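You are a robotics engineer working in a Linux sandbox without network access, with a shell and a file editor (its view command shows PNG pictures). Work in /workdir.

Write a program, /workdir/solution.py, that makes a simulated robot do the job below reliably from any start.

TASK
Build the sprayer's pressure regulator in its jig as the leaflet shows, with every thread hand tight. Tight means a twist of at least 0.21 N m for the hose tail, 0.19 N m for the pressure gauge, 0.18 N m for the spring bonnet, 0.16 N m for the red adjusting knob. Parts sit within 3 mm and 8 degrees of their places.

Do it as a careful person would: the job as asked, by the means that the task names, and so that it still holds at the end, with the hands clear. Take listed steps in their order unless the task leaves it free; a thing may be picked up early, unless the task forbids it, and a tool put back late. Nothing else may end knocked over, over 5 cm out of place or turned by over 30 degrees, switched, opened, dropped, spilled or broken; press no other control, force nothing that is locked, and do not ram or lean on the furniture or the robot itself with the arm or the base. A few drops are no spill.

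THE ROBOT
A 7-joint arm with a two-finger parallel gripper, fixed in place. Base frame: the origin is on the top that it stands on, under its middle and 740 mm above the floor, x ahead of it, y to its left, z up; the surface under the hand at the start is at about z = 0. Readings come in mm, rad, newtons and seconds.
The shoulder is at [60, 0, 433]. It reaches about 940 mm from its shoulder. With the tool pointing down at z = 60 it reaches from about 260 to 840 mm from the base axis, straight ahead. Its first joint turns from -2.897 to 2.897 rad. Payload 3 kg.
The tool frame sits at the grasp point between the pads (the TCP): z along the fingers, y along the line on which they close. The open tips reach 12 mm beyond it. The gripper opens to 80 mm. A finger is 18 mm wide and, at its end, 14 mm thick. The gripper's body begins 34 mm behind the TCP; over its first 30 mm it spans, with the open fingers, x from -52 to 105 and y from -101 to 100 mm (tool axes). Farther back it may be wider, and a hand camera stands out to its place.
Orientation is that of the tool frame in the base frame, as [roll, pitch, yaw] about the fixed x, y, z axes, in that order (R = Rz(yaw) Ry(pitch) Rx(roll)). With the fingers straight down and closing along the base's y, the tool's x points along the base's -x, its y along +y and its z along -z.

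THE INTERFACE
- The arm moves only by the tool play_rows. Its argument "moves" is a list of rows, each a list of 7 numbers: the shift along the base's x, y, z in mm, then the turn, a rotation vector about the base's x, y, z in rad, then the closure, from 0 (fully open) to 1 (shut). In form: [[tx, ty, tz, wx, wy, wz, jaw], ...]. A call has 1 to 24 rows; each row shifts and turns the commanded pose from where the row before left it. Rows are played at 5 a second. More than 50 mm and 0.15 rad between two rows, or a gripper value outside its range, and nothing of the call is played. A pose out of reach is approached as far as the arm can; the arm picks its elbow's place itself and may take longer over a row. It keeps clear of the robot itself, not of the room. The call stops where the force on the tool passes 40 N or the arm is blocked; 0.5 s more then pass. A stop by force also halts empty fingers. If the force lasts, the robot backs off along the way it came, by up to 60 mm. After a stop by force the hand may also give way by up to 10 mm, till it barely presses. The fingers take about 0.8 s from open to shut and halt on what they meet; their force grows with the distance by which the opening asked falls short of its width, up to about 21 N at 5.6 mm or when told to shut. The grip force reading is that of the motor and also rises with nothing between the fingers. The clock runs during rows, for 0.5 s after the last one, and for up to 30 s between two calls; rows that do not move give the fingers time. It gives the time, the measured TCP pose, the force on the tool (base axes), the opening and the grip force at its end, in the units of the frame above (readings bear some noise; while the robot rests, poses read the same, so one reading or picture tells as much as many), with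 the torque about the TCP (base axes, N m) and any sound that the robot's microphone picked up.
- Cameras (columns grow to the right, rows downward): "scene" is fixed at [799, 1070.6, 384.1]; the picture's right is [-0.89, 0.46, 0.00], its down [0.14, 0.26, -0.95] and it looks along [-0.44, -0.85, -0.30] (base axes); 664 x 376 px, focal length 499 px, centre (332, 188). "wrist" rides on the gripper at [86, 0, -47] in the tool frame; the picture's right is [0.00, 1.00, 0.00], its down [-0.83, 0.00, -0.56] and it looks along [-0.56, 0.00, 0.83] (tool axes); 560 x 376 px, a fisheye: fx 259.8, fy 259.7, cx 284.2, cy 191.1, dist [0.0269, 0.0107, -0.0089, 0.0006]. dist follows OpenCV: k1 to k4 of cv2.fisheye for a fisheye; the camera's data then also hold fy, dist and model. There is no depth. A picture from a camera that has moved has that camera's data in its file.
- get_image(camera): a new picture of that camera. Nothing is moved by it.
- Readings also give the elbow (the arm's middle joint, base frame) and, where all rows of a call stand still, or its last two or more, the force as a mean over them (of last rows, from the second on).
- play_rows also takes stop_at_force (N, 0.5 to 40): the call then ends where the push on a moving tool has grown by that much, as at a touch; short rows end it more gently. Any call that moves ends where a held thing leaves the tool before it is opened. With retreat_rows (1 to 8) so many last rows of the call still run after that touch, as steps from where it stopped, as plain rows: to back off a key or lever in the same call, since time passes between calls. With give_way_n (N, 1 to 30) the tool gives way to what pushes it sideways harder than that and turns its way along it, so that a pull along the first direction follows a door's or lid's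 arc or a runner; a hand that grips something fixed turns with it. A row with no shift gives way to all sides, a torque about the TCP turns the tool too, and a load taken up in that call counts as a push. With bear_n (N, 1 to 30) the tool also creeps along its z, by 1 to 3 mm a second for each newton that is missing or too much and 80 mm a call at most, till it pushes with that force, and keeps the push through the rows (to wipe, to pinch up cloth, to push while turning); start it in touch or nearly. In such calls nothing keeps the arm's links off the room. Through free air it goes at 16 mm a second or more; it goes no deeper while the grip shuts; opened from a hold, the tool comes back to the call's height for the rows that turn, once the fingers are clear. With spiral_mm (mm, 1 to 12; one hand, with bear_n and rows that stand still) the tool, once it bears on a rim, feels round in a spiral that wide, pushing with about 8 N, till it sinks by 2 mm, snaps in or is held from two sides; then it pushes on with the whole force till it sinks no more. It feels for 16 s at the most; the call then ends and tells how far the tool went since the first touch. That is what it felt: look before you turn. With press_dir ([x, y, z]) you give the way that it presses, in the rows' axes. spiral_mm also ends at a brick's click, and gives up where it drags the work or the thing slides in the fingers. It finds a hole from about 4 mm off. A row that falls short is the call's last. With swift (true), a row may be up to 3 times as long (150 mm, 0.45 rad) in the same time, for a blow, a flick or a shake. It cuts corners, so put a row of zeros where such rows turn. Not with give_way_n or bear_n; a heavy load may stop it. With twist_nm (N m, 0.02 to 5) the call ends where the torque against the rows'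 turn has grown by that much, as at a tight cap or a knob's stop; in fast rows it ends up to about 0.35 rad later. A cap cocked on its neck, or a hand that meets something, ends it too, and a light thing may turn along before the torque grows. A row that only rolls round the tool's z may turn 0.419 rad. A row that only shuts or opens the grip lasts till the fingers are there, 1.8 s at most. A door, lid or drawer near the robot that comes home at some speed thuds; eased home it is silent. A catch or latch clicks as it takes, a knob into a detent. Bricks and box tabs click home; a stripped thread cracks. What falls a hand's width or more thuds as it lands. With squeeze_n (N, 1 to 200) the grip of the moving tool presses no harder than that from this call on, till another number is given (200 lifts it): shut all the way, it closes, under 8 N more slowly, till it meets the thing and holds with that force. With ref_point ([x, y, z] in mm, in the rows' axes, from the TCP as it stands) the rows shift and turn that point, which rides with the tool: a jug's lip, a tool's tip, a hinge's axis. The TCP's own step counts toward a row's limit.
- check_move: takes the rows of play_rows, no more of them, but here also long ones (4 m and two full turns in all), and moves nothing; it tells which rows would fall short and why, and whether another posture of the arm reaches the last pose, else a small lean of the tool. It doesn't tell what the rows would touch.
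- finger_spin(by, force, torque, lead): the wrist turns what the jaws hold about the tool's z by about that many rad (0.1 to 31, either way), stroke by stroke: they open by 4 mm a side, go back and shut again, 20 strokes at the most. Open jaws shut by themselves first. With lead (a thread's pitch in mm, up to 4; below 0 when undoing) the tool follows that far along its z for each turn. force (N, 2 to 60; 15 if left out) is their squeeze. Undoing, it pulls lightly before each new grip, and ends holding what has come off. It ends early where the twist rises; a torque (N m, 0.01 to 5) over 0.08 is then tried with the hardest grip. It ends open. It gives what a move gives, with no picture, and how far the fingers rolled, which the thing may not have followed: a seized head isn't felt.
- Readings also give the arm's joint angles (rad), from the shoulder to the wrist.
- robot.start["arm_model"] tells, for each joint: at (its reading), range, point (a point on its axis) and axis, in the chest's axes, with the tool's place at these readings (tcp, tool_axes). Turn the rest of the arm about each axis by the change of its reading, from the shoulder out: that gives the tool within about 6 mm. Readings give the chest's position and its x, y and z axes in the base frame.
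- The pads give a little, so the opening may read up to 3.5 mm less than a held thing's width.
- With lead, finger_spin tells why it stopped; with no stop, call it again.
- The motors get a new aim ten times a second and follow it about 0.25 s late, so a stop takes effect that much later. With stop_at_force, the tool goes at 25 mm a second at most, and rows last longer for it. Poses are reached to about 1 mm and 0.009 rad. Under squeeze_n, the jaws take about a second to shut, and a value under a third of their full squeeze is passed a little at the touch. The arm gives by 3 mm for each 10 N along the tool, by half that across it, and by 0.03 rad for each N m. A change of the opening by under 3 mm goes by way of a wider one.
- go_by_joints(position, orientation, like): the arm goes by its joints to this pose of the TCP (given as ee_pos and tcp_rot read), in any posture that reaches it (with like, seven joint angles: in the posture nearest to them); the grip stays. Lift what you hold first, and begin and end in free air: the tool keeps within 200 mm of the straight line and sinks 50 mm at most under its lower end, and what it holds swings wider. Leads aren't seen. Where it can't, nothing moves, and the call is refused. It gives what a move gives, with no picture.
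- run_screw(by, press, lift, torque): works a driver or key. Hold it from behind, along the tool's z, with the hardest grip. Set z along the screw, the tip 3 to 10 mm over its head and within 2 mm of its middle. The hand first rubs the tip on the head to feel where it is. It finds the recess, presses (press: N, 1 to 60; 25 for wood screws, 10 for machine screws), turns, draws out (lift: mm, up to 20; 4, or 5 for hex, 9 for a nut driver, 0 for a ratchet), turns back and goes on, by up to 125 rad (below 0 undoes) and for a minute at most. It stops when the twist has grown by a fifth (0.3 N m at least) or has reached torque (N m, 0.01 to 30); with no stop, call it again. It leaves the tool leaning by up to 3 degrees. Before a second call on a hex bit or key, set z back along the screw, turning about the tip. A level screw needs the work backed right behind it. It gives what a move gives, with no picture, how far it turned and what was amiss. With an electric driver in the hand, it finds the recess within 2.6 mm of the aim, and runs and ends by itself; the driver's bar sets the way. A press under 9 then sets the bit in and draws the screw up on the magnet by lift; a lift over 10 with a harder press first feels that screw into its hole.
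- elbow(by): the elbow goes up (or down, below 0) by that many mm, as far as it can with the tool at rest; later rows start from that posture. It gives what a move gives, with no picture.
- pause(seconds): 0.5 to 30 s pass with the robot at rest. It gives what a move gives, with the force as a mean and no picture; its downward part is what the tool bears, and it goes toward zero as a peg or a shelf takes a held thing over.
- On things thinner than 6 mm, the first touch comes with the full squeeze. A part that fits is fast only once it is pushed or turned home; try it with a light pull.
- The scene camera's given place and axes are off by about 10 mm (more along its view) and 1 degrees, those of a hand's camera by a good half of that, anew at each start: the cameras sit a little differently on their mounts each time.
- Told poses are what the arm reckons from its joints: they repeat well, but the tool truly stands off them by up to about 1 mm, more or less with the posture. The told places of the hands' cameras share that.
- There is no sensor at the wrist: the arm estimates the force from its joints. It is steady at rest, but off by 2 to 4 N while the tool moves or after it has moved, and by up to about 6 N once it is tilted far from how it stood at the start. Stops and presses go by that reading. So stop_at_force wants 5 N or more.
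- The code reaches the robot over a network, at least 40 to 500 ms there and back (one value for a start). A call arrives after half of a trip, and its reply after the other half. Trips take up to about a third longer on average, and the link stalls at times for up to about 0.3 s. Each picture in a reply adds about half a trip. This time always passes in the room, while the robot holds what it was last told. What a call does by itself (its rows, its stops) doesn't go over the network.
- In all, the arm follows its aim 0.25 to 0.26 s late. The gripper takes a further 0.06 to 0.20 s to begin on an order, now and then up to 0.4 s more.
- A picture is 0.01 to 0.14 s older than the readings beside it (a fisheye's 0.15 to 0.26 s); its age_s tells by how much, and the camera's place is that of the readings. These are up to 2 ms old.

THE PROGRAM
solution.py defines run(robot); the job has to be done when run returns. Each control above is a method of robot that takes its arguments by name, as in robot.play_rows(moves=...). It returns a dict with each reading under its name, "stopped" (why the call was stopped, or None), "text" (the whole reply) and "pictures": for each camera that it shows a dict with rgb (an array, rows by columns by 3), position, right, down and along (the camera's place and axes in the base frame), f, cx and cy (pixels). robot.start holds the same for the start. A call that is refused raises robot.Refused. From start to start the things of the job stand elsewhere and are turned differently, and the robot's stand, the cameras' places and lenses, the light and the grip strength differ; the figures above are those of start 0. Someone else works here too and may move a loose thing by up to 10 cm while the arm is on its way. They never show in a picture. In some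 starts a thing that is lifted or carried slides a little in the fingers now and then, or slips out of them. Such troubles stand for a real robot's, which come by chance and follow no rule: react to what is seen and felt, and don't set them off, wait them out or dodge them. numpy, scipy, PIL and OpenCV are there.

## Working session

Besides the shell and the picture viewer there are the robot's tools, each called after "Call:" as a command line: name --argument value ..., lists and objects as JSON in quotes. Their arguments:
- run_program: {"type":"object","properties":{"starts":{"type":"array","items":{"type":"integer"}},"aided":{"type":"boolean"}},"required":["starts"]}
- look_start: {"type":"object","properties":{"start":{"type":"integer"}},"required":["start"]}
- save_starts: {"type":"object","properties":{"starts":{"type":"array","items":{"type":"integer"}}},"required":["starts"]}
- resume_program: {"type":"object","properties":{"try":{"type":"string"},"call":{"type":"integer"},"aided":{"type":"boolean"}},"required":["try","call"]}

Start 0 reads:
time_s: 0.0
ee_pos: [236.0, 501.8, 322.4]
tcp_rot: [-3.14, 0.0, -3.141]
wrist_force: [0.0, 0.0, 0.0]
wrist_torque: [0.0, 0.0, 0.0]
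width: 80.0
gripper_force: 0.1
joint angles: [1.206, 0.094, 0.028, 2.251, -0.003, 0.796, 1.236]
elbow: [98.0, 106.0, 740.0]
chest position: [-0.0, -0.1, 433.1]
chest axes: [[1.0, -0.0002, 0.0], [0.0002, 1.0, 0.0], [0.0, 0.0, 1.0]]
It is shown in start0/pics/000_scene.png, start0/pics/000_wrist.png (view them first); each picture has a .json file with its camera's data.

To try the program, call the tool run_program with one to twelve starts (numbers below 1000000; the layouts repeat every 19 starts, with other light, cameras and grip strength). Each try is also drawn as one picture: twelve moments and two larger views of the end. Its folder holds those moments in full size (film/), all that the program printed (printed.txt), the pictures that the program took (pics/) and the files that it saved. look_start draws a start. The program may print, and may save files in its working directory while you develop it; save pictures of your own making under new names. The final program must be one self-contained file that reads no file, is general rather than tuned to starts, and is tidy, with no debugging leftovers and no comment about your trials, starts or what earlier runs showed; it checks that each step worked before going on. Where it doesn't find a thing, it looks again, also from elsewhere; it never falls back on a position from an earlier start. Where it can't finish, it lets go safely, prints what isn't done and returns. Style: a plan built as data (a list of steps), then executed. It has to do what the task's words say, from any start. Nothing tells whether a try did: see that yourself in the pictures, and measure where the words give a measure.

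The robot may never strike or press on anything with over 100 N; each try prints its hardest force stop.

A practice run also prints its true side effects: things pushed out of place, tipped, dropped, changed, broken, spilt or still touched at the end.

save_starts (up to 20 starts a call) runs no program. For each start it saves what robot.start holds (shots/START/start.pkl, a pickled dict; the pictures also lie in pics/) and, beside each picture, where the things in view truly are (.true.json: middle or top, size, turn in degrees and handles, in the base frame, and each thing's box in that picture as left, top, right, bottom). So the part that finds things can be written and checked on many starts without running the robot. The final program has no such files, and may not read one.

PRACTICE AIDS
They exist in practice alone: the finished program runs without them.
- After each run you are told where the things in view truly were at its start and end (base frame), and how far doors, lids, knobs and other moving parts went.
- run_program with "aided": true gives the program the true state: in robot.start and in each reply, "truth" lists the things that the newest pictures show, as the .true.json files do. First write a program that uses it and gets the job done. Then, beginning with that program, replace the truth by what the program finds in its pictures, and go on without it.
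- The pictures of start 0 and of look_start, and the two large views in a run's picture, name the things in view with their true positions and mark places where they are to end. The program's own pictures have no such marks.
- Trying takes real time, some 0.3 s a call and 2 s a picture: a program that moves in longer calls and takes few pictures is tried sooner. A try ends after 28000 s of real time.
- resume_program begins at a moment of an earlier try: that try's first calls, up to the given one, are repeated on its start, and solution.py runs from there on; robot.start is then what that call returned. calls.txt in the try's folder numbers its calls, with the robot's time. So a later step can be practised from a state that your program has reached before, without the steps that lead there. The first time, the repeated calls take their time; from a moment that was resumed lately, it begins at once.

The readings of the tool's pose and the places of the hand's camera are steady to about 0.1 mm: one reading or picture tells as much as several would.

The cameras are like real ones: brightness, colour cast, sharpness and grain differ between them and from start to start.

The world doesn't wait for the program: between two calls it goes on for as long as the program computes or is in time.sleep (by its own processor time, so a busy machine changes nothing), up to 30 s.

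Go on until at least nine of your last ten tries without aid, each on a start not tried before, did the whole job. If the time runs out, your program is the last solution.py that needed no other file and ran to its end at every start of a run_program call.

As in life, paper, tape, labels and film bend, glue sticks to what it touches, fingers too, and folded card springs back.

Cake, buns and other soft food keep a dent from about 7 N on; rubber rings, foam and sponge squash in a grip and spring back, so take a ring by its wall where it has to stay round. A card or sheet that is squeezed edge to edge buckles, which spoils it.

```bash
cd /workdir; ls -laR . | head -50; cat start0/pics/*.json; nproc; free -g
```

```text
.:
total 16
drwxr-xr-x  4 agent agent 4096 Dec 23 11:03 .
drwxr-xr-x 22 root  root  4096 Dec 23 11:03 ..
drwxr-xr-x  2 agent agent 4096 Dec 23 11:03 pics
drwxr-xr-x  3 agent agent 4096 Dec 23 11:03 start0

./pics:
total 8
drwxr-xr-x 2 agent agent 4096 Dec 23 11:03 .
drwxr-xr-x 4 agent agent 4096 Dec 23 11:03 ..

./start0:
total 12
drwxr-xr-x 3 agent agent 4096 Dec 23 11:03 .
drwxr-xr-x 4 agent agent 4096 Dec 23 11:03 ..
drwxr-xr-x 2 agent agent 4096 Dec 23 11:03 pics

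./start0/pics:
total 696
drwxr-xr-x 2 agent agent   4096 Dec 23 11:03 .
drwxr-xr-x 3 agent agent   4096 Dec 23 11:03 ..
-rw-r--r-- 1 agent agent    196 Jan  1  1970 000_scene.json
-rw-r--r-- 1 agent agent 365404 Jan  1  1970 000_scene.png
-rw-r--r-- 1 agent agent    268 Jan  1  1970 000_wrist.json
-rw-r--r-- 1 agent agent 324868 Jan  1  1970 000_wrist.png
{"position": [799.0, 1070.6, 384.1], "right": [-0.8868, 0.4621, 0.0], "down": [0.1374, 0.2637, -0.9548], "along": [-0.4412, -0.8467, -0.2974], "f": 499.4, "cx": 332.0, "cy": 188.0, "age_s": 0.095}{"position": [150.6, 501.1, 371.6], "right": [-0.0025, 1.0, 0.0001], "down": [0.8273, 0.0021, 0.5618], "along": [0.5618, 0.0015, -0.8273], "f": 259.8, "cx": 284.2, "cy": 191.1, "fy": 259.7, "dist": [0.0269, 0.0107, -0.0089, 0.0006], "model": "fisheye", "age_s": 0.184}2
               total        used        free      shared  buff/cache   available
Mem:               3           0           3           0           0           3
Swap:              0           0           0
```

View /workdir/start0/pics/000_scene.png

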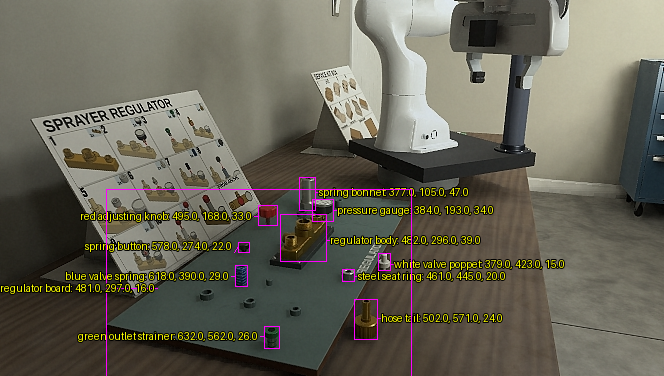

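View /workdir/start0/pics/000_wrist.png

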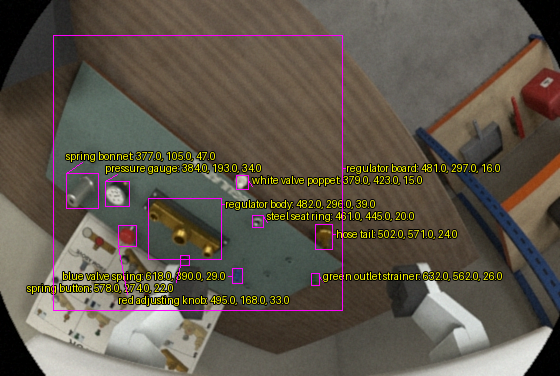

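Call:
save_starts --starts '[0,1,2,3,4,5,6,7,8,9,10,11,12,13,14,15,16,17,18]'

```text
shots/0: start.pkl, pics/000_scene.true.json, pics/000_wrist.true.json
shots/1: start.pkl, pics/000_scene.true.json, pics/000_wrist.true.json
shots/2: start.pkl, pics/000_scene.true.json, pics/000_wrist.true.json
shots/3: start.pkl, pics/000_scene.true.json, pics/000_wrist.true.json
shots/4: start.pkl, pics/000_scene.true.json, pics/000_wrist.true.json
shots/5: start.pkl, pics/000_scene.true.json, pics/000_wrist.true.json
shots/6: start.pkl, pics/000_scene.true.json, pics/000_wrist.true.json
shots/7: start.pkl, pics/000_scene.true.json, pics/000_wrist.true.json
shots/8: start.pkl, pics/000_scene.true.json, pics/000_wrist.true.json
shots/9: start.pkl, pics/000_scene.true.json, pics/000_wrist.true.json
shots/10: start.pkl, pics/000_scene.true.json, pics/000_wrist.true.json
shots/11: start.pkl, pics/000_scene.true.json, pics/000_wrist.true.json
shots/12: start.pkl, pics/000_scene.true.json, pics/000_wrist.true.json
shots/13: start.pkl, pics/000_scene.true.json, pics/000_wrist.true.json
shots/14: start.pkl, pics/000_scene.true.json, pics/000_wrist.true.json
shots/15: start.pkl, pics/000_scene.true.json, pics/000_wrist.true.json
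shots/16: start.pkl, pics/000_scene.true.json, pics/000_wrist.true.json
shots/17: start.pkl, pics/000_scene.true.json, pics/000_wrist.true.json
shots/18: start.pkl, pics/000_scene.true.json, pics/000_wrist.true.json
```

Call:
look_start --start 1

```text
time_s: 0.0
ee_pos: [71.6, 442.0, 282.7]
tcp_rot: [3.142, 0.0, -3.142]
wrist_force: [0.0, 0.0, 0.0]
wrist_torque: [0.0, 0.0, 0.0]
width: 80.0
gripper_force: 0.0
joint angles: [1.279, -0.063, 0.269, 2.58, 0.03, 0.623, 1.524]
elbow: [56.2, 63.0, 753.0]
chest position: [0.0, -0.1, 432.9]
chest axes: [[1.0, 0.0002, 0.0], [-0.0002, 1.0, 0.0], [0.0, 0.0, 1.0]]
pictures: runs/002_start1/pics/000_scene.png, runs/002_start1/pics/000_wrist.png
```

```bash
cd /workdir; ls -R shots/0; cat shots/0/pics/000_scene.true.json; echo; python3 -c "
import pickle
d=pickle.load(open('shots/0/start.pkl','rb'))
for k,v in d.items():
    if k!='pictures': print(k,v)
print({k:(v if k!='rgb' else v.shape) for k,v in d['pictures']['wrist'].items()})
"; python3 -c "import cv2,scipy,numpy,sys;print(cv2.__version__,scipy.__version__,numpy.__version__,sys.version)"; pip list 2>/dev/null
```

```text
shots/0:
pics
start.pkl

shots/0/pics:
000_scene.json
000_scene.png
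000_scene.true.json
000_wrist.json
000_wrist.png
000_wrist.true.json
{"time_s": 0.0, "things": [{"name": "steel seat ring", "centre": [461.0, 445.0, 20.0], "size": [20.0, 20.0, 12.0], "yaw": -22.0, "tilt": 0, "foot_top_z": [14.0, 26.0], "box": [342, 269, 354, 281]}, {"name": "white valve poppet", "centre": [379.0, 423.0, 15.0], "size": [20.0, 20.0, 30.0], "yaw": -39.0, "tilt": 0, "foot_top_z": [0.0, 30.0], "box": [378, 253, 390, 270]}, {"name": "blue valve spring", "centre": [618.0, 390.0, 29.0], "size": [18.0, 17.0, 30.0], "yaw": 143.0, "tilt": 0, "foot_top_z": [14.0, 44.0], "box": [235, 265, 247, 286]}, {"name": "spring button", "centre": [578.0, 274.0, 22.0], "size": [19.0, 19.0, 16.0], "yaw": 167.0, "tilt": 0, "foot_top_z": [14.0, 30.0], "box": [238, 242, 249, 252]}, {"name": "green outlet strainer", "centre": [632.0, 562.0, 26.0], "size": [18.0, 18.0, 23.0], "yaw": 161.0, "tilt": 0, "foot_top_z": [14.0, 37.0], "box": [264, 326, 279, 348]}, {"name": "hose tail", "centre": [502.0, 571.0, 24.0], "size": [31.0, 31.0, 48.0], "yaw": 30.0, "tilt": 0, "foot_top_z": [0.0, 48.0], "box": [354, 299, 377, 339]}, {"name": "pressure gauge", "centre": [384.0, 193.0, 34.0], "size": [42.0, 42.0, 40.0], "yaw": -126.0, "tilt": 0, "foot_top_z": [14.0, 54.0], "box": [312, 199, 333, 221]}, {"name": "spring bonnet", "centre": [377.0, 105.0, 47.0], "size": [42.0, 36.0, 66.0], "yaw": 101.0, "tilt": 0, "foot_top_z": [14.0, 80.0], "box": [299, 177, 315, 210]}, {"name": "red adjusting knob", "centre": [495.0, 168.0, 33.0], "size": [35.0, 35.0, 37.0], "yaw": -32.0, "tilt": 0, "foot_top_z": [14.0, 51.0], "box": [258, 205, 277, 225]}, {"name": "regulator body", "centre": [482.0, 296.0, 39.0], "size": [152.0, 58.0, 50.0], "yaw": -135.0, "tilt": 0, "foot_top_z": [14.0, 64.0], "box": [280, 214, 326,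 261]}, {"name": "regulator board", "centre": [481.0, 297.0, 16.0], "size": [640.0, 300.0, 32.0], "yaw": -135.0, "tilt": 0, "foot_top_z": [0.0, 32.0], "box": [106, 189, 411, 376]}]}
stopped None
text time_s: 0.0
ee_pos: [236.0, 501.8, 322.4]
tcp_rot: [-3.14, 0.0, -3.141]
wrist_force: [0.0, 0.0, 0.0]
wrist_torque: [0.0, 0.0, 0.0]
width: 80.0
gripper_force: 0.1
joint angles: [1.206, 0.094, 0.028, 2.251, -0.003, 0.796, 1.236]
elbow: [98.0, 106.0, 740.0]
chest position: [-0.0, -0.1, 433.1]
chest axes: [[1.0, -0.0002, 0.0], [0.0002, 1.0, 0.0], [0.0, 0.0, 1.0]]
time_s 0.0
ee_pos [236.0, 501.8, 322.4]
tcp_rot [-3.14, 0.0, -3.141]
wrist_force [0.0, 0.0, 0.0]
wrist_torque [0.0, 0.0, 0.0]
width 80.0
gripper_force 0.1
joint angles [1.206, 0.094, 0.028, 2.251, -0.003, 0.796, 1.236]
elbow [98.0, 106.0, 740.0]
chest position [-0.0, -0.1, 433.1]
chest axes [[1.0, -0.0002, 0.0], [0.0002, 1.0, 0.0], [0.0, 0.0, 1.0]]
arm_model {'at': [1.20602, 0.09512, 0.0281, 2.25165, -0.00401, 0.79587, 1.23604], 'range': [[-2.86234, 2.86234], [-1.72788, 1.72788], [-2.86234, 2.86234], [0.10472, 3.03687], [-2.86234, 2.86234], [-0.57596, 3.12414], [-3.64774, 2.07694]], 'point': [[60.0, 0.0, 0.0], [60.0, 0.0, 0.0], [70.7, 28.0, 314.6], [97.8, 105.5, 306.8], [206.9, 419.0, 96.7], [206.9, 419.0, 96.7], [235.8, 502.0, -10.3]], 'axis': [[0.0, 0.0, 1.0], [-0.9342, 0.3567, 0.0], [0.0339, 0.0887, 0.9955], [-0.9438, 0.3304, 0.0027], [0.2341, 0.6743, -0.7003], [-0.9448, 0.3278, -0.0002], [-0.0001, -0.0009, -1.0]], 'slides': [False, False, False, False, False, False, False], 'tcp': [235.8, 501.9, -110.3], 'tool_axes': [[-1.0, -0.0008, 0.0001], [-0.0008, 1.0, -0.0009], [-0.0001, -0.0009, -1.0]]}
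{'position': array([150.6, 501.1, 371.6]), 'right': array([-2.5e-03,  1.0e+00,  1.0e-04]), 'down': array([0.8273, 0.0021, 0.5618]), 'along': array([ 0.5618,  0.0015, -0.8273]), 'f': 259.8, 'cx': 284.2, 'cy': 191.1, 'fy': 259.7, 'dist': array([ 0.0269,  0.0107, -0.0089,  0.0006]), 'model': 'fisheye', 'age_s': 0.184, 'rgb': (376, 560, 3)}
4.12.0 1.16.1 2.3.5 3.13.15 (main, Aug  5 2026, 12:25:43) [GCC 15.3.0]
```

View /workdir/runs/002_start1/pics/000_scene.png

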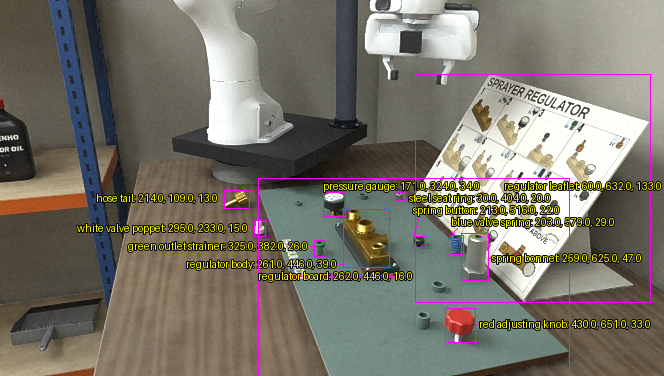

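View /workdir/runs/002_start1/pics/000_wrist.png

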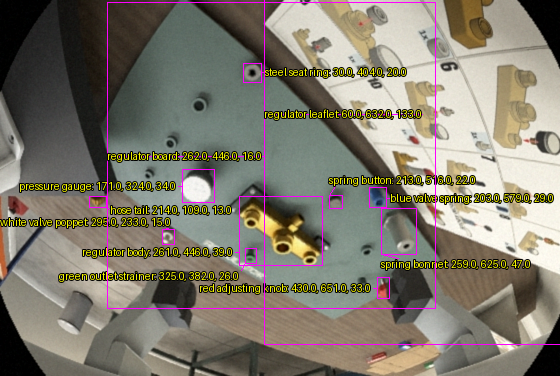

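```bash
cd /workdir; cat > tab.py <<'E'
import json,numpy as np,pickle
for s in range(19):
    T={}
    for c in ('scene','wrist'):
        for t in json.load(open(f'shots/{s}/pics/000_{c}.true.json'))['things']: T[t['name']]=t
    d=pickle.load(open(f'shots/{s}/start.pkl','rb'))
    b=T['regulator body'];a=np.radians(b['yaw']);R=np.array([[np.cos(a),-np.sin(a)],[np.sin(a),np.cos(a)]])
    print('start',s,'ee',d['ee_pos'],'cam',d['pictures']['scene']['position'],'body',b['centre'],b['yaw'])
    for n,t in T.items():
        if n=='regulator body':continue
        l=R.T@(np.array(t['centre'][:2])-b['centre'][:2])
        print('   %-22s'%n,t['centre'],l.round(0),'r=%d'%np.hypot(*t['centre'][:2]),t['size'],t['yaw'],t['tilt'],t['foot_top_z'],{k:v for k,v in t.items() if k not in('name','centre','size','yaw','tilt','foot_top_z','box')} or '')
E
python3 tab.py | sed 's/\.0\b//g'
```

```text
start 0 ee [236, 501.8, 322.4] cam [ 799.  1070.6  384.1] body [482, 296, 39] -135
   steel seat ring        [461, 445, 20] [ -91. -120.] r=640 [20, 20, 12] -22 0 [14, 26] 
   white valve poppet     [379, 423, 15] [ -17. -163.] r=567 [20, 20, 30] -39 0 [0, 30] 
   blue valve spring      [618, 390, 29] [-163.   30.] r=730 [18, 17, 30] 143 0 [14, 44] 
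   spring button          [578, 274, 22] [-52.  83.] r=639 [19, 19, 16] 167 0 [14, 30] 
   green outlet strainer  [632, 562, 26] [-294.  -82.] r=845 [18, 18, 23] 161 0 [14, 37] 
   hose tail              [502, 571, 24] [-209. -180.] r=760 [31, 31, 48] 30 0 [0, 48] 
   pressure gauge         [384, 193, 34] [142.   4.] r=429 [42, 42, 40] -126 0 [14, 54] 
   spring bonnet          [377, 105, 47] [209.  61.] r=391 [42, 36, 66] 101 0 [14, 80] 
   red adjusting knob     [495, 168, 33] [ 81. 100.] r=522 [35, 35, 37] -32 0 [14, 51] 
   regulator board        [481, 297, 16] [-0. -1.] r=565 [640, 300, 32] -135 0 [0, 32] 
start 1 ee [71.6, 442, 282.7] cam [975.7 769.5 438.6] body [261, 446, 39] 45
   steel seat ring        [30, 404, 20] [-193.  134.] r=405 [20, 20, 12] -116 0 [14, 26] 
   white valve poppet     [295, 233, 15] [-127. -175.] r=375 [20, 20, 30] -113 0 [0, 30] 
   blue valve spring      [203, 579, 29] [ 53. 135.] r=613 [18, 17, 30] -32 0 [14, 44] 
   spring button          [213, 516, 22] [16. 83.] r=558 [19, 19, 16] -151 0 [14, 30] 
   green outlet strainer  [325, 382, 26] [  0. -91.] r=501 [18, 18, 23] -114 0 [14, 37] 
   hose tail              [214, 109, 13] [-272. -205.] r=240 [31, 31, 48] -122 109 [-13, 39] 
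   pressure gauge         [171, 324, 34] [-150.  -23.] r=366 [42, 42, 40] -151 0 [14, 54] 
   spring bonnet          [259, 625, 47] [125. 128.] r=676 [42, 36, 66] -68 0 [14, 80] 
   red adjusting knob     [430, 651, 33] [264.  25.] r=780 [35, 35, 37] -165 0 [14, 51] 
   regulator leaflet      [60, 632, 133] [-11. 274.] r=634 [420, 193, 265] 43 0 [0, 265] 
   regulator board        [262, 446, 16] [ 1. -1.] r=517 [640, 300, 32] 45 0 [0, 32] 
start 2 ee [25.3, 464.3, 363.4] cam [976.6 869.  365. ] body [155, 552, 39] 45
   steel seat ring        [247, 498, 20] [  27. -103.] r=555 [20, 20, 12] -69 0 [14, 26] 
   white valve poppet     [274, 439, 15] [   4. -164.] r=517 [20, 20, 30] 176 0 [0, 30] 
   blue valve spring      [277, 583, 29] [108. -64.] r=645 [18, 17, 30] 87 0 [14, 44] 
   spring button          [124, 314, 22] [-190. -146.] r=337 [19, 19, 16] -102 0 [14, 30] 
   green outlet strainer  [202, 393, 26] [ -79. -146.] r=441 [18, 18, 23] -144 0 [14, 37] 
   hose tail              [153, 647, 38] [66. 69.] r=664 [31, 31, 48] -7 0 [14, 62] 
   pressure gauge         [283, 730, 34] [216.  35.] r=782 [42, 42, 40] -50 0 [14, 54] 
   spring bonnet          [346, 683, 47] [228. -42.] r=765 [42, 36, 66] 169 0 [14, 80] 
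   red adjusting knob     [253, 800, 33] [245. 106.] r=839 [35, 35, 37] -107 0 [14, 51] 
   regulator leaflet      [-101, 679, 133] [-91. 271.] r=686 [420, 193, 265] 46 0 [0, 265] 
   regulator board        [155, 552, 16] [0. 0.] r=573 [640, 300, 32] 45 0 [0, 32] 
start 3 ee [438.5, 297.4, 340.7] cam [770.9 990.9 515.4] body [482, 155, 39] -135
   steel seat ring        [368, 44, 20] [159.  -2.] r=370 [20, 20, 12] 174 0 [14, 26] 
   white valve poppet     [627, 103, 29] [-66. 139.] r=635 [20, 20, 30] 75 0 [14, 44] 
   blue valve spring      [725, 203, 29] [-206.  138.] r=752 [18, 17, 30] 7 0 [14, 44] 
   spring button          [561, 116, 22] [-28.  83.] r=572 [19, 19, 16] 55 0 [14, 30] 
   green outlet strainer  [370, 197, 26] [  49. -109.] r=419 [18, 18, 23] 146 0 [14, 37] 
   hose tail              [612, 407, 38] [-270.  -86.] r=734 [31, 31, 48] 174 0 [14, 62] 
   pressure gauge         [361, 271, 20] [   4. -168.] r=451 [42, 42, 40] 164 0 [0, 40] 
   spring bonnet          [427, 223, 47] [ -9. -87.] r=481 [42, 36, 66] -103 0 [14, 80] 
   red adjusting knob     [481, 41, 33] [81. 80.] r=482 [35, 35, 37] 124 0 [14, 51] 
   regulator board        [481, 155, 16] [ 1. -1.] r=505 [640, 300, 32] -135 0 [0, 32] 
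start 4 ee [47.5, 531.7, 342.6] cam [-201.4 1113.9  434.4] body [281, 500, 39] -90
   steel seat ring        [165, 679, 20] [-179. -116.] r=698 [20, 20, 12] -103 0 [14, 26] 
   white valve poppet     [374, 681, 29] [-181.   93.] r=776 [20, 20, 30] 148 0 [14, 44] 
   blue valve spring      [416, 597, 29] [-97. 135.] r=727 [18, 17, 30] 57 0 [14, 44] 
   spring button          [164, 631, 22] [-131. -117.] r=651 [19, 19, 16] 61 0 [14, 30] 
   green outlet strainer  [418, 450, 26] [ 50. 137.] r=614 [18, 18, 23] -18 0 [14, 37] 
   hose tail              [212, 547, 38] [-47. -69.] r=586 [31, 31, 48] 9 0 [14, 62] 
   pressure gauge         [278, 211, 34] [289.  -3.] r=349 [42, 42, 40] -126 0 [14, 54] 
   spring bonnet          [345, 321, 47] [179.  64.] r=471 [42, 36, 66] 156 0 [14, 80] 
   red adjusting knob     [416, 536, 33] [-36. 135.] r=678 [35, 35, 37] -8 0 [14, 51] 
   regulator board        [280, 500, 16] [-0. -1.] r=573 [640, 300, 32] -90 0 [0, 32] 
start 5 ee [520.3, 120.9, 363.9] cam [1231.7 -295.6  418.8] body [500, 181, 39] 0
   steel seat ring        [646, 152, 20] [146. -29.] r=663 [20, 20, 12] -4 0 [14, 26] 
   white valve poppet     [521, 100, 29] [ 21. -81.] r=530 [20, 20, 30] 44 0 [14, 44] 
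   blue valve spring      [421, 19, 15] [ -79. -162.] r=421 [18, 17, 30] -117 0 [0, 30] 
   spring button          [499, 296, 22] [ -1. 115.] r=580 [19, 19, 16] -173 0 [14, 30] 
   green outlet strainer  [267, 203, 26] [-233.   22.] r=335 [18, 18, 23] 9 0 [14, 37] 
   hose tail              [282, 307, 38] [-218.  126.] r=416 [31, 31, 48] 143 0 [14, 62] 
   pressure gauge         [763, 81, 34] [ 263. -100.] r=767 [42, 42, 40] -36 0 [14, 54] 
   spring bonnet          [610, 313, 47] [110. 132.] r=685 [42, 36, 66] 156 0 [14, 80] 
   red adjusting knob     [535, 6, 19] [  35. -175.] r=535 [35, 35, 37] -27 0 [0, 37] 
   regulator board        [500, 180, 16] [ 0. -1.] r=531 [640, 300, 32] 0 0 [0, 32] 
   regulator leaflet      [479, 457, 133] [-21. 276.] r=662 [420, 193, 265] -2 0 [0, 265] 
start 6 ee [267.2, 479.8, 283] cam [-303.9  307.3  501.7] body [482, 296, 39] -135
   steel seat ring        [611, 228, 20] [-43. 139.] r=652 [20, 20, 12] 144 0 [14, 26] 
   white valve poppet     [703, 375, 29] [-212.  100.] r=796 [20, 20, 30] 166 0 [14, 44] 
   blue valve spring      [410, 301, 29] [ 47. -54.] r=508 [18, 17, 30] 30 0 [14, 44] 
   spring button          [566, 524, 22] [-221. -102.] r=771 [19, 19, 16] -94 0 [14, 30] 
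   green outlet strainer  [511, 561, 12] [-208. -167.] r=758 [18, 18, 23] -25 0 [0, 23] 
   hose tail              [395, 221, 38] [115.  -8.] r=452 [31, 31, 48] 157 0 [14, 62] 
   pressure gauge         [610, 391, 34] [-158.   23.] r=724 [42, 42, 40] -59 0 [14, 54] 
   spring bonnet          [530, 154, 47] [ 66. 134.] r=551 [42, 36, 66] -11 0 [14, 80] 
   red adjusting knob     [358, 342, 33] [  55. -120.] r=495 [35, 35, 37] -132 0 [14, 51] 
   regulator board        [481, 297, 16] [-0. -1.] r=565 [640, 300, 32] -135 0 [0, 32] 
start 7 ee [233.7, 499.7, 288] cam [1034.7  551.8  505.9] body [190, 517, 39] 45
   steel seat ring        [121, 561, 20] [-18.  80.] r=573 [20, 20, 12] -85 0 [14, 26] 
   white valve poppet     [216, 373, 29] [ -83. -120.] r=431 [20, 20, 30] -35 0 [14, 44] 
   blue valve spring      [269, 590, 29] [107.  -4.] r=648 [18, 17, 30] 134 0 [14, 44] 
   spring button          [177, 589, 22] [42. 60.] r=615 [19, 19, 16] 52 0 [14, 30] 
   green outlet strainer  [136, 294, 26] [-196. -120.] r=323 [18, 18, 23] -149 0 [14, 37] 
   hose tail              [73, 421, 38] [-151.   15.] r=427 [31, 31, 48] 79 0 [14, 62] 
   pressure gauge         [440, 629, 34] [256. -98.] r=767 [42, 42, 40] -21 0 [14, 54] 
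   spring bonnet          [198, 641, 47] [93. 82.] r=670 [42, 36, 66] -163 0 [14, 80] 
   red adjusting knob     [239, 477, 33] [  6. -63.] r=533 [35, 35, 37] 138 0 [14, 51] 
   regulator board        [191, 516, 16] [ 0. -1.] r=550 [640, 300, 32] 45 0 [0, 32] 
   regulator leaflet      [-25, 702, 133] [-21. 283.] r=702 [420, 193, 265] 45 0 [0, 265] 
start 8 ee [469.7, 120.5, 295.8] cam [1479.8 -306.6  458.6] body [450, 231, 39] 0
   steel seat ring        [554, 124, 20] [ 104. -107.] r=567 [20, 20, 12] -153 0 [14, 26] 
   white valve poppet     [186, 377, 29] [-264.  146.] r=420 [20, 20, 30] -157 0 [14, 44] 
   blue valve spring      [481, 316, 29] [31. 85.] r=575 [18, 17, 30] -133 0 [14, 44] 
   spring button          [421, 56, 8] [ -29. -175.] r=424 [19, 19, 16] -112 0 [0, 16] 
   green outlet strainer  [469, 353, 26] [ 19. 122.] r=587 [18, 18, 23] -62 0 [14, 37] 
   hose tail              [238, 54, 24] [-212. -177.] r=244 [31, 31, 48] -102 0 [0, 48] 
   pressure gauge         [316, 368, 34] [-134.  137.] r=485 [42, 42, 40] 70 0 [14, 54] 
   spring bonnet          [406, 359, 47] [-44. 128.] r=541 [42, 36, 66] 103 0 [14, 80] 
   red adjusting knob     [685, 144, 33] [235. -87.] r=699 [35, 35, 37] 138 0 [14, 51] 
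   regulator board        [450, 230, 16] [ 0. -1.] r=505 [640, 300, 32] 0 0 [0, 32] 
   regulator leaflet      [463, 514, 133] [ 13. 283.] r=691 [420, 193, 265] 1 0 [0, 265] 
start 9 ee [421.9, -231.3, 353] cam [  983.4 -1240.2   452.5] body [411, -225, 39] -45
   steel seat ring        [526, -154, 20] [ 31. 132.] r=548 [20, 20, 12] -86 0 [14, 26] 
   white valve poppet     [431, -160, 29] [-32.  60.] r=459 [20, 20, 30] -126 0 [14, 44] 
   blue valve spring      [308, -202, 29] [-89. -57.] r=368 [18, 17, 30] -90 0 [14, 44] 
   spring button          [262, -279, 22] [ -67. -144.] r=382 [19, 19, 16] 100 0 [14, 30] 
   green outlet strainer  [226, -237, 26] [-122. -139.] r=327 [18, 18, 23] 88 0 [14, 37] 
   hose tail              [359, -32, 38] [-173.  100.] r=360 [31, 31, 48] -178 0 [14, 62] 
   pressure gauge         [311, -380, 20] [  39. -180.] r=491 [42, 42, 40] -3 0 [0, 40] 
   spring bonnet          [437, -368, 47] [120. -83.] r=571 [42, 36, 66] -176 0 [14, 80] 
   red adjusting knob     [543, -337, 33] [173.  14.] r=639 [35, 35, 37] 171 0 [14, 51] 
   regulator board        [410, -226, 16] [-0. -1.] r=468 [640, 300, 32] -45 0 [0, 32] 
   regulator leaflet      [572, 1, 133] [-46. 274.] r=572 [420, 193, 265] -42 0 [0, 265] 
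start 10 ee [400.9, 365.8, 278.9] cam [1128.5 -141.1  486.3] body [400, 281, 39] 0
   steel seat ring        [307, 171, 20] [ -93. -110.] r=351 [20, 20, 12] -103 0 [14, 26] 
   white valve poppet     [392, 134, 29] [  -8. -147.] r=414 [20, 20, 30] -171 0 [14, 44] 
   blue valve spring      [274, 388, 29] [-126.  107.] r=474 [18, 17, 30] -91 0 [14, 44] 
   spring button          [283, 218, 22] [-117.  -63.] r=357 [19, 19, 16] -81 0 [14, 30] 
   green outlet strainer  [358, 399, 26] [-42. 118.] r=536 [18, 18, 23] 140 0 [14, 37] 
   hose tail              [300, 454, 24] [-100.  173.] r=544 [31, 31, 48] -180 63 [-1, 49] 
   pressure gauge         [643, 182, 34] [243. -99.] r=668 [42, 42, 40] -166 0 [14, 54] 
   spring bonnet          [613, 410, 47] [213. 129.] r=737 [42, 36, 66] -10 0 [14, 80] 
   red adjusting knob     [513, 207, 33] [113. -74.] r=553 [35, 35, 37] -14 0 [14, 51] 
   regulator leaflet      [400, 560, 133] [  0. 279.] r=688 [420, 193, 265] 0 0 [0, 265] 
   regulator board        [400, 280, 16] [ 0. -1.] r=488 [640, 300, 32] 0 0 [0, 32] 
start 11 ee [309.6, 407.4, 351.3] cam [ -60.8 1292.9  407.2] body [231, 550, 39] -90
   steel seat ring        [356, 765, 20] [-215.  125.] r=843 [20, 20, 12] 116 0 [14, 26] 
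   white valve poppet     [369, 707, 29] [-157.  138.] r=797 [20, 20, 30] 53 0 [14, 44] 
   blue valve spring      [65, 547, 15] [   3. -166.] r=550 [18, 17, 30] 103 0 [0, 30] 
   spring button          [67, 704, 8] [-154. -164.] r=707 [19, 19, 16] 62 0 [0, 16] 
   green outlet strainer  [305, 567, 26] [-17.  74.] r=643 [18, 18, 23] 65 0 [14, 37] 
   hose tail              [179, 768, 38] [-218.  -52.] r=788 [31, 31, 48] -125 0 [14, 62] 
   pressure gauge         [141, 511, 34] [ 39. -90.] r=530 [42, 42, 40] -132 0 [14, 54] 
   spring bonnet          [300, 282, 47] [268.  69.] r=411 [42, 36, 66] 99 0 [14, 80] 
   red adjusting knob     [316, 501, 33] [49. 85.] r=592 [35, 35, 37] 145 0 [14, 51] 
   regulator leaflet      [510, 510, 133] [ 40. 279.] r=721 [420, 193, 265] -89 0 [0, 265] 
   regulator board        [230, 550, 16] [-0. -1.] r=596 [640, 300, 32] -90 0 [0, 32] 
start 12 ee [268.2, 404.2, 307.7] cam [1435.  -399.   456.6] body [500, 181, 39] 0
   steel seat ring        [491, 293, 20] [ -9. 112.] r=571 [20, 20, 12] -150 0 [14, 26] 
   white valve poppet     [334, 299, 29] [-166.  118.] r=448 [20, 20, 30] 178 0 [14, 44] 
   blue valve spring      [560, 327, 29] [ 60. 146.] r=648 [18, 17, 30] -123 0 [14, 44] 
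   spring button          [366, 34, 22] [-134. -147.] r=367 [19, 19, 16] 113 0 [14, 30] 
   green outlet strainer  [274, 114, 26] [-226.  -67.] r=296 [18, 18, 23] 38 0 [14, 37] 
   hose tail              [324, 41, 38] [-176. -140.] r=326 [31, 31, 48] 96 0 [14, 62] 
   pressure gauge         [640, 191, 34] [140.  10.] r=667 [42, 42, 40] 56 0 [14, 54] 
   spring bonnet          [509, 98, 47] [  9. -83.] r=518 [42, 36, 66] 9 0 [14, 80] 
   red adjusting knob     [496, 21, 19] [  -4. -160.] r=496 [35, 35, 37] -30 0 [0, 37] 
   regulator leaflet      [497, 458, 133] [ -3. 277.] r=675 [420, 193, 265] 0 0 [0, 265] 
   regulator board        [500, 180, 16] [ 0. -1.] r=531 [640, 300, 32] 0 0 [0, 32] 
start 13 ee [484.8, 25.3, 317.6] cam [1240.6  -63.   487.6] body [450, 281, 39] 0
   steel seat ring        [352, 437, 10] [-98. 156.] r=561 [20, 20, 12] 0 90 [-3, 22] 
   white valve poppet     [394, 445, 9] [-56. 164.] r=594 [20, 20, 30] 1 90 [-3, 22] 
   blue valve spring      [420, 110, 15] [ -30. -171.] r=434 [18, 17, 30] 19 0 [0, 30] 
   spring button          [457, 421, 22] [  7. 140.] r=621 [19, 19, 16] -89 0 [14, 30] 
   green outlet strainer  [426, 161, 26] [ -24. -120.] r=455 [18, 18, 23] 123 0 [14, 37] 
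   hose tail              [551, 411, 38] [101. 130.] r=687 [31, 31, 48] 178 0 [14, 62] 
   pressure gauge         [272, 340, 34] [-178.   59.] r=435 [42, 42, 40] -142 0 [14, 54] 
   spring bonnet          [735, 200, 47] [285. -81.] r=761 [42, 36, 66] 164 0 [14, 80] 
   red adjusting knob     [493, 377, 33] [43. 96.] r=620 [35, 35, 37] 13 0 [14, 51] 
   regulator board        [450, 280, 16] [ 0. -1.] r=530 [640, 300, 32] 0 0 [0, 32] 
start 14 ee [479.2, 71.6, 365] cam [-318.6  333.7  497.4] body [482, 225, 39] -135
   steel seat ring        [315, 211, 20] [ 128. -108.] r=379 [20, 20, 12] 51 0 [14, 26] 
   white valve poppet     [516, 514, 15] [-228. -180.] r=728 [20, 20, 30] 115 0 [0, 30] 
   blue valve spring      [360, 343, 15] [   3. -170.] r=497 [18, 17, 30] 24 0 [0, 30] 
   spring button          [505, 329, 22] [-90. -57.] r=602 [19, 19, 16] -142 0 [14, 30] 
   green outlet strainer  [559, 370, 26] [-157.  -48.] r=670 [18, 18, 23] 125 0 [14, 37] 
   hose tail              [568, 481, 38] [-242. -120.] r=744 [31, 31, 48] -74 0 [14, 62] 
   pressure gauge         [644, 212, 34] [-105.  124.] r=677 [42, 42, 40] -79 0 [14, 54] 
   spring bonnet          [480, 408, 47] [-128. -131.] r=629 [42, 36, 66] 22 0 [14, 80] 
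   red adjusting knob     [308, 279, 19] [  85. -161.] r=415 [35, 35, 37] 38 0 [0, 37] 
   regulator leaflet      [692, 41, 133] [-18. 279.] r=693 [420, 193, 265] -136 0 [0, 265] 
   regulator board        [481, 226, 16] [-0. -1.] r=531 [640, 300, 32] -135 0 [0, 32] 
start 15 ee [374.8, 308.6, 264.9] cam [ 703.  1031.1  327.2] body [552, 155, 39] -135
   steel seat ring        [579, 73, 20] [39. 77.] r=583 [20, 20, 12] -10 0 [14, 26] 
   white valve poppet     [620, 430, 29] [-243. -146.] r=754 [20, 20, 30] -74 0 [14, 44] 
   blue valve spring      [406, 239, 15] [  44. -163.] r=471 [18, 17, 30] 2 0 [0, 30] 
   spring button          [564, 401, 8] [-182. -165.] r=692 [19, 19, 16] -59 0 [0, 16] 
   green outlet strainer  [688, 426, 26] [-288.  -95.] r=809 [18, 18, 23] 74 0 [14, 37] 
   hose tail              [770, 327, 38] [-276.   33.] r=836 [31, 31, 48] 27 0 [14, 62] 
   pressure gauge         [727, 240, 34] [-184.   64.] r=765 [42, 42, 40] 48 0 [14, 54] 
   spring bonnet          [499, 344, 33] [ -96. -171.] r=606 [42, 36, 66] 145 0 [0, 66] 
   red adjusting knob     [296, 28, 33] [271. -91.] r=297 [35, 35, 37] -91 0 [14, 51] 
   regulator board        [552, 155, 16] [0. 0.] r=573 [640, 300, 32] -135 0 [0, 32] 
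start 16 ee [476.3, 91.9, 368.8] cam [ 853.  1081.4  322.6] body [482, 296, 39] -135
   steel seat ring        [759, 374, 20] [-251.  141.] r=846 [20, 20, 12] 146 0 [14, 26] 
   white valve poppet     [368, 305, 29] [ 74. -87.] r=477 [20, 20, 30] -92 0 [14, 44] 
   blue valve spring      [552, 161, 29] [ 46. 145.] r=575 [18, 17, 30] -28 0 [14, 44] 
   spring button          [730, 413, 22] [-258.   93.] r=838 [19, 19, 16] -142 0 [14, 30] 
   green outlet strainer  [612, 409, 26] [-172.   12.] r=736 [18, 18, 23] -131 0 [14, 37] 
   hose tail              [665, 481, 38] [-260.   -1.] r=820 [31, 31, 48] 55 0 [14, 62] 
   pressure gauge         [184, 336, 20] [ 182. -239.] r=383 [42, 42, 40] 71 180 [0, 40] 
   spring bonnet          [414, 373, 47] [  -6. -103.] r=557 [42, 36, 66] 101 0 [14, 80] 
   red adjusting knob     [464, 447, 33] [ -94. -120.] r=644 [35, 35, 37] 100 0 [14, 51] 
   regulator leaflet      [695, 115, 133] [-23. 279.] r=704 [420, 193, 265] -134 0 [0, 265] 
   regulator board        [481, 297, 16] [-0. -1.] r=565 [640, 300, 32] -135 0 [0, 32] 
start 17 ee [476.3, 94.1, 331.1] cam [812.3 991.2 397.3] body [552, 225, 39] -135
   steel seat ring        [384, 292, 10] [  71. -166.] r=482 [20, 20, 12] 32 90 [-4, 24] 
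   white valve poppet     [507, 310, 29] [-28. -92.] r=594 [20, 20, 30] -109 0 [14, 44] 
   blue valve spring      [528, 119, 29] [92. 58.] r=541 [18, 17, 30] 172 0 [14, 44] 
   spring button          [625, 525, 8] [-264. -161.] r=816 [19, 19, 16] -127 52 [-6, 22] 
   green outlet strainer  [746, 402, 26] [-262.   12.] r=847 [18, 18, 23] 97 0 [14, 37] 
   hose tail              [601, 68, 38] [ 76. 146.] r=604 [31, 31, 48] 87 0 [14, 62] 
   pressure gauge         [461, 143, 34] [122.  -6.] r=482 [42, 42, 40] 74 0 [14, 54] 
   spring bonnet          [402, 201, 47] [123. -89.] r=449 [42, 36, 66] 5 0 [14, 80] 
   red adjusting knob     [293, 71, 33] [292. -74.] r=301 [35, 35, 37] -56 0 [14, 51] 
   regulator board        [552, 226, 16] [-1. -1.] r=596 [640, 300, 32] -135 0 [0, 32] 
   regulator leaflet      [759, 34, 133] [-11. 281.] r=759 [420, 193, 265] -135 0 [0, 265] 
start 18 ee [450.7, -104.9, 313.3] cam [1248.4  -67.   398.7] body [450, 131, 39] 0
   steel seat ring        [322, 0, 20] [-128. -131.] r=322 [20, 20, 12] -171 0 [14, 26] 
   white valve poppet     [325, 194, 29] [-125.   63.] r=378 [20, 20, 30] 95 0 [14, 44] 
   blue valve spring      [323, 271, 29] [-127.  140.] r=421 [18, 17, 30] 100 0 [14, 44] 
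   spring button          [286, 4, 22] [-164. -127.] r=286 [19, 19, 16] 105 0 [14, 30] 
   green outlet strainer  [400, 195, 26] [-50.  64.] r=445 [18, 18, 23] -49 0 [14, 37] 
   hose tail              [387, 6, 38] [ -63. -125.] r=387 [31, 31, 48] 13 0 [14, 62] 
   pressure gauge         [529, 251, 34] [ 79. 120.] r=585 [42, 42, 40] 49 0 [14, 54] 
   spring bonnet          [511, 47, 47] [ 61. -84.] r=513 [42, 36, 66] -6 0 [14, 80] 
   red adjusting knob     [679, 86, 33] [229. -45.] r=684 [35, 35, 37] 26 0 [14, 51] 
   regulator board        [450, 130, 16] [ 0. -1.] r=468 [640, 300, 32] 0 0 [0, 32] 
```

```bash
cd /workdir; cat > mont.py <<'E'
import sys,cv2,numpy as np
out,cols,scale=sys.argv[1],int(sys.argv[2]),float(sys.argv[3])
ims=[]
for f in sys.argv[4:]:
    im=cv2.imread(f); im=cv2.resize(im,None,fx=scale,fy=scale,interpolation=cv2.INTER_CUBIC if scale>1 else cv2.INTER_AREA)
    cv2.putText(im,f[-28:],(3,12),0,0.4,(0,255,255),1); ims.append(im)
h=max(i.shape[0] for i in ims);w=max(i.shape[1] for i in ims)
rows=(len(ims)+cols-1)//cols
M=np.zeros((rows*h,cols*w,3),np.uint8)
for k,i in enumerate(ims): M[k//cols*h:k//cols*h+i.shape[0],k%cols*w:k%cols*w+i.shape[1]]=i
cv2.imwrite(out,M)
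E
python3 mont.py m1.png 3 1 shots/{5,8,9,10,13,16}/pics/000_scene.png; python3 mont.py m2.png 3 1 shots/{2,5,8,9,10,13,16,17,18}/pics/000_wrist.png
```

```text
(no output)
```

View /workdir/m1.png

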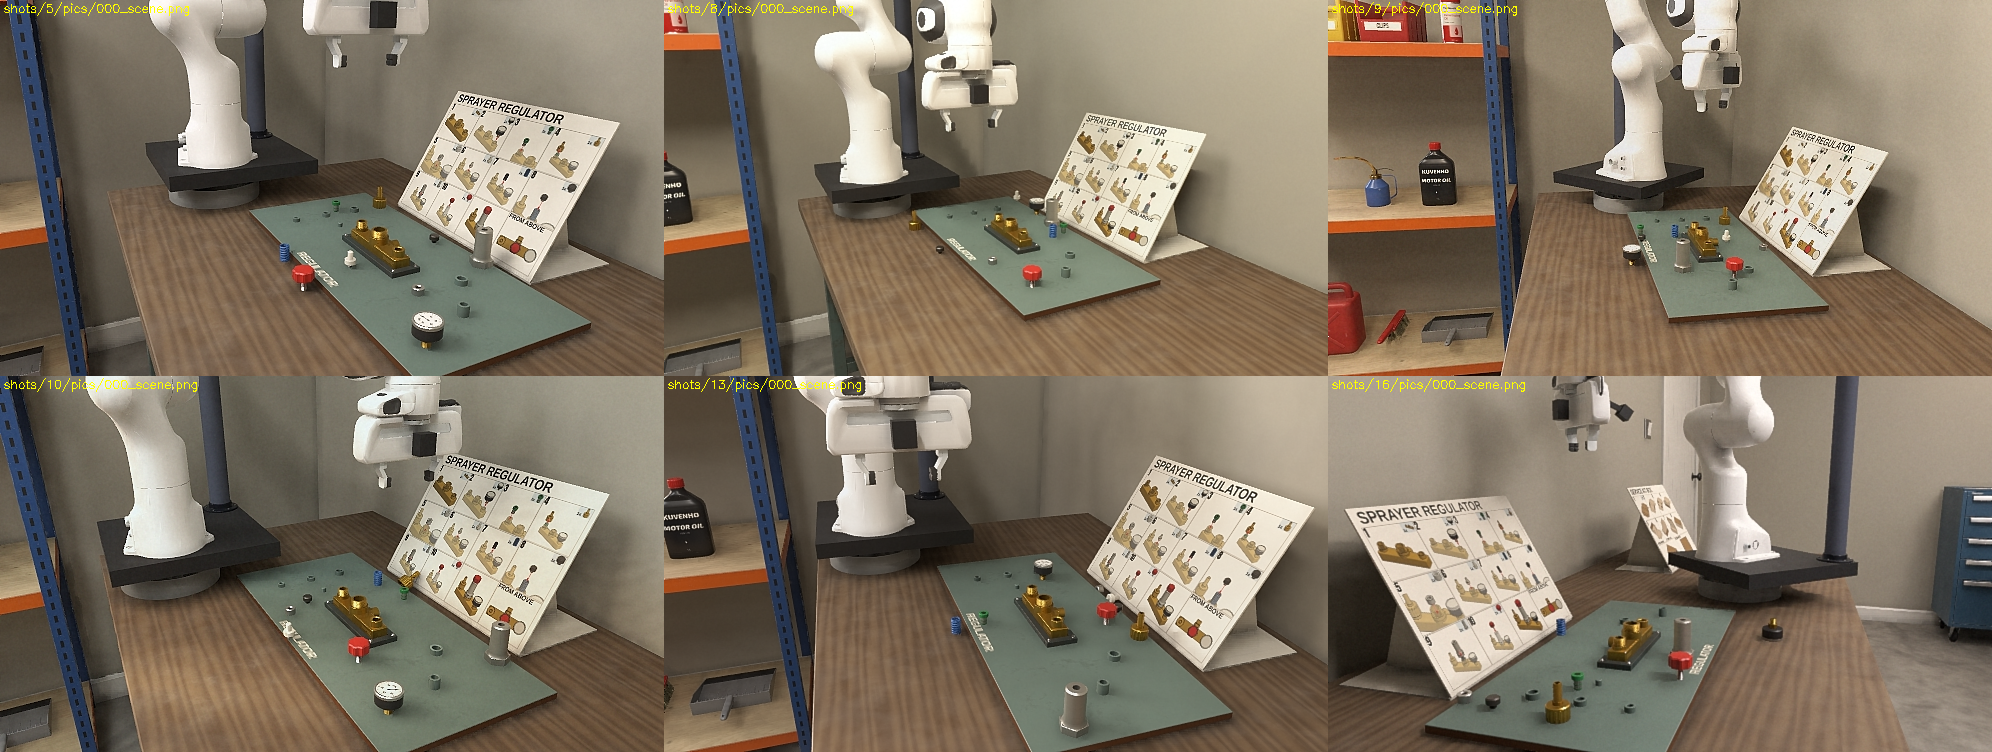

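View /workdir/m2.png

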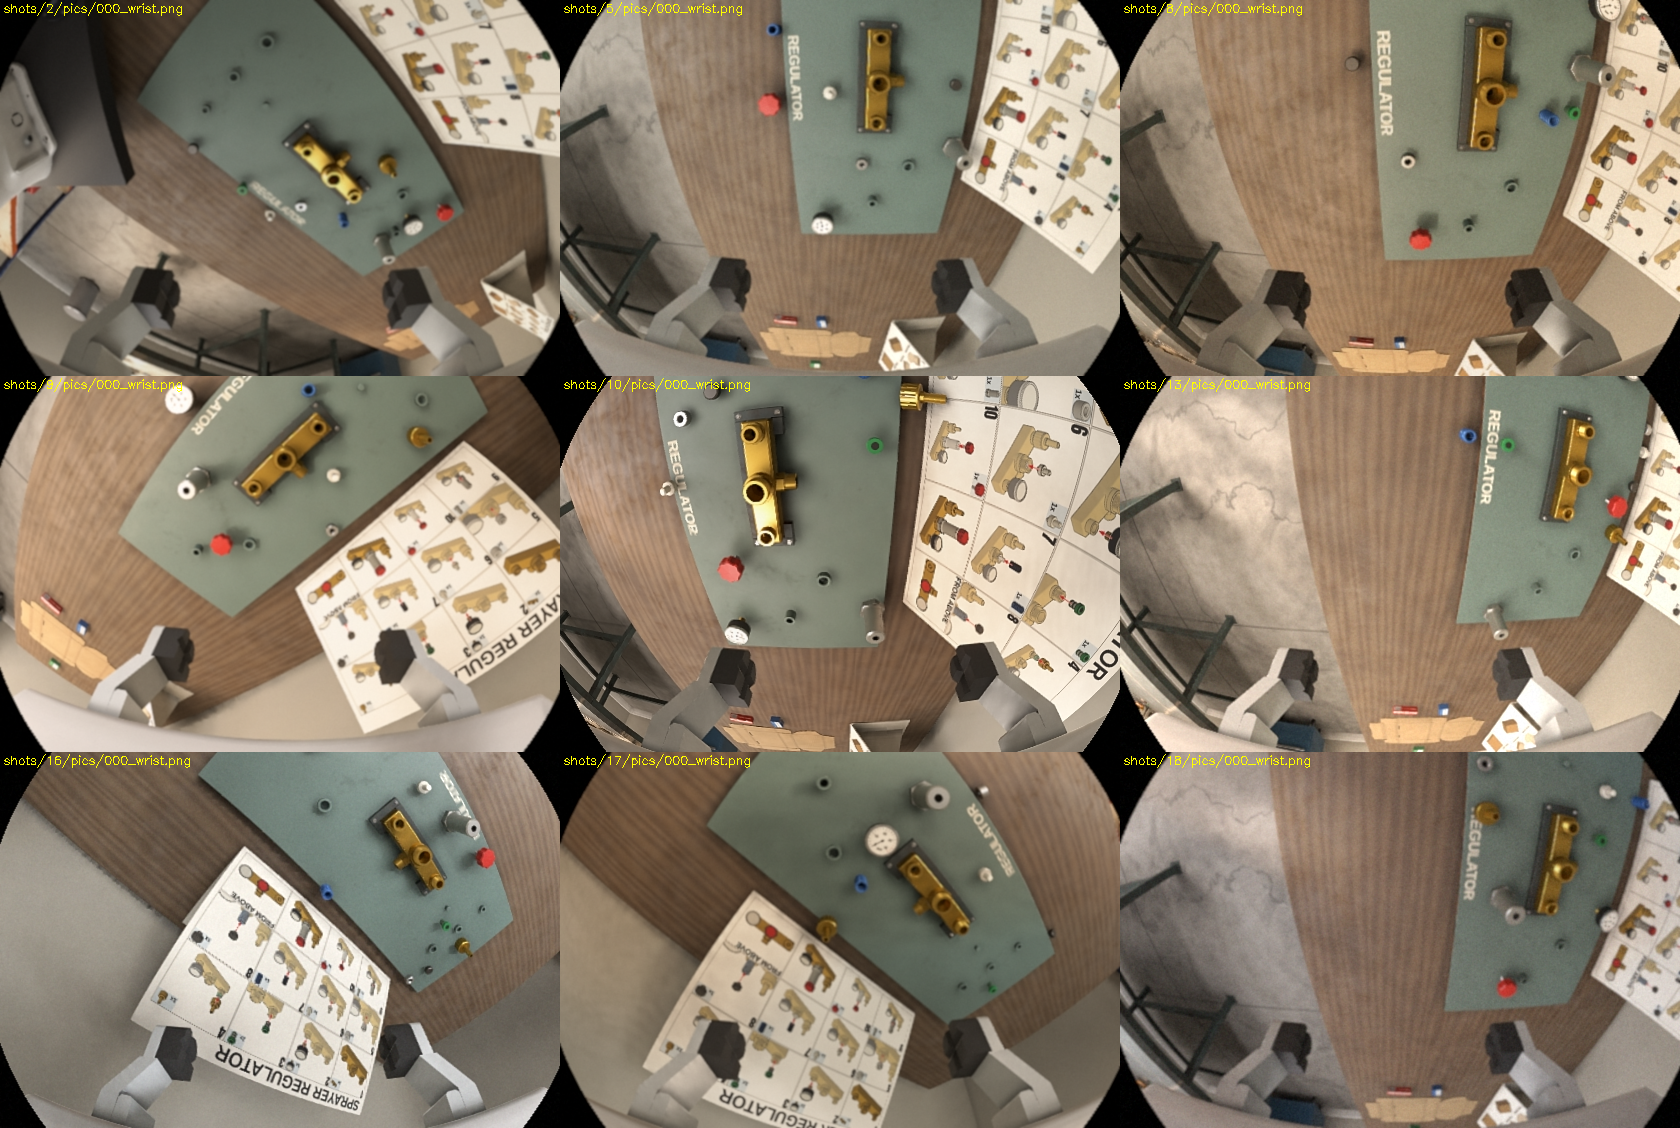

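```bash
cd /workdir; mkdir -p dev; cat > dev/base.py <<'E'
import numpy as np, cv2, pickle
from scipy.spatial.transform import Rotation as Rot
def rotm(v): return Rot.from_rotvec(v).as_matrix()
DOWN=np.diag([-1.,1.,-1.])
def down(yaw): return rotm([0,0,yaw])@DOWN
CAM=np.array([86.,0,-47])
class Arm:
    def __init__(s,robot):
        s.r=robot; s.jaw=0.0; s.take(robot.start); s.sync()
    def take(s,o):
        s.o=o; s.p=np.array(o['ee_pos'],float); s.R=Rot.from_euler('xyz',o['tcp_rot']).as_matrix(); return o
    def sync(s): s.cp=s.p.copy(); s.cR=s.R.copy()
    def move(s,p=None,R=None,jaw=None,step=40,rstep=0.14,hold=0,**kw):
        p=s.cp if p is None else np.array(p,float); R=s.cR if R is None else R
        if jaw is not None: s.jaw=jaw
        d=p-s.cp; w=Rot.from_matrix(R@s.cR.T).as_rotvec()
        n=max(1,int(np.ceil(max(np.linalg.norm(d)/step,np.linalg.norm(w)/rstep))))
        rows=[[*(d/n),*(w/n),s.jaw]]*n+[[0]*6+[s.jaw]]*hold
        for i in range(0,len(rows),24):
            o=s.take(s.r.play_rows(moves=[[float(x) for x in r] for r in rows[i:i+24]],**kw))
            if o['stopped']:
                s.sync(); return o
        s.cp=p.copy(); s.cR=R.copy()
        return o
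    def pic(s,c='wrist'):
        o=s.r.get_image(camera=c); return o
E
cat > dev/e1.py <<'E'
def run(robot):
    a=Arm(robot)
    print(robot.start.get('truth'))
    R=rotm([np.radians(28),0,0])@down(np.pi/2)
    n=np.array([0,-.88,.47]); up=np.array([0,.47,.88]); c=np.array([479,431,133.])
    o=a.move([480,200,330],R); print(o['text'], o['pictures'].keys())
    for v in (70,0,-60):
        for u in (-140,-45,45,140):
            cam=c+n*145+up*v+[u,0,0]
            o=a.move(cam-R@CAM,R,hold=1); print(o['stopped'],a.p,a.cp)
            o=a.pic()
    print(o['text'],o.keys())
    a.move([500,200,260],R)
    for yaw in (np.pi/2,0,-np.pi/2):
        R=down(yaw)
        a.move([500,181,150],R)
        a.move([500,181,100],R,hold=1); a.pic()
    R=rotm([0,np.radians(30),0])@down(0)
    a.move([500,181,200],down(0))
    for x in (445,500,555):
        a.move(np.array([x,181,185])-R@CAM,R,hold=1); a.pic()
E
cat dev/base.py dev/e1.py > solution.py
```

```text
(no output)
```

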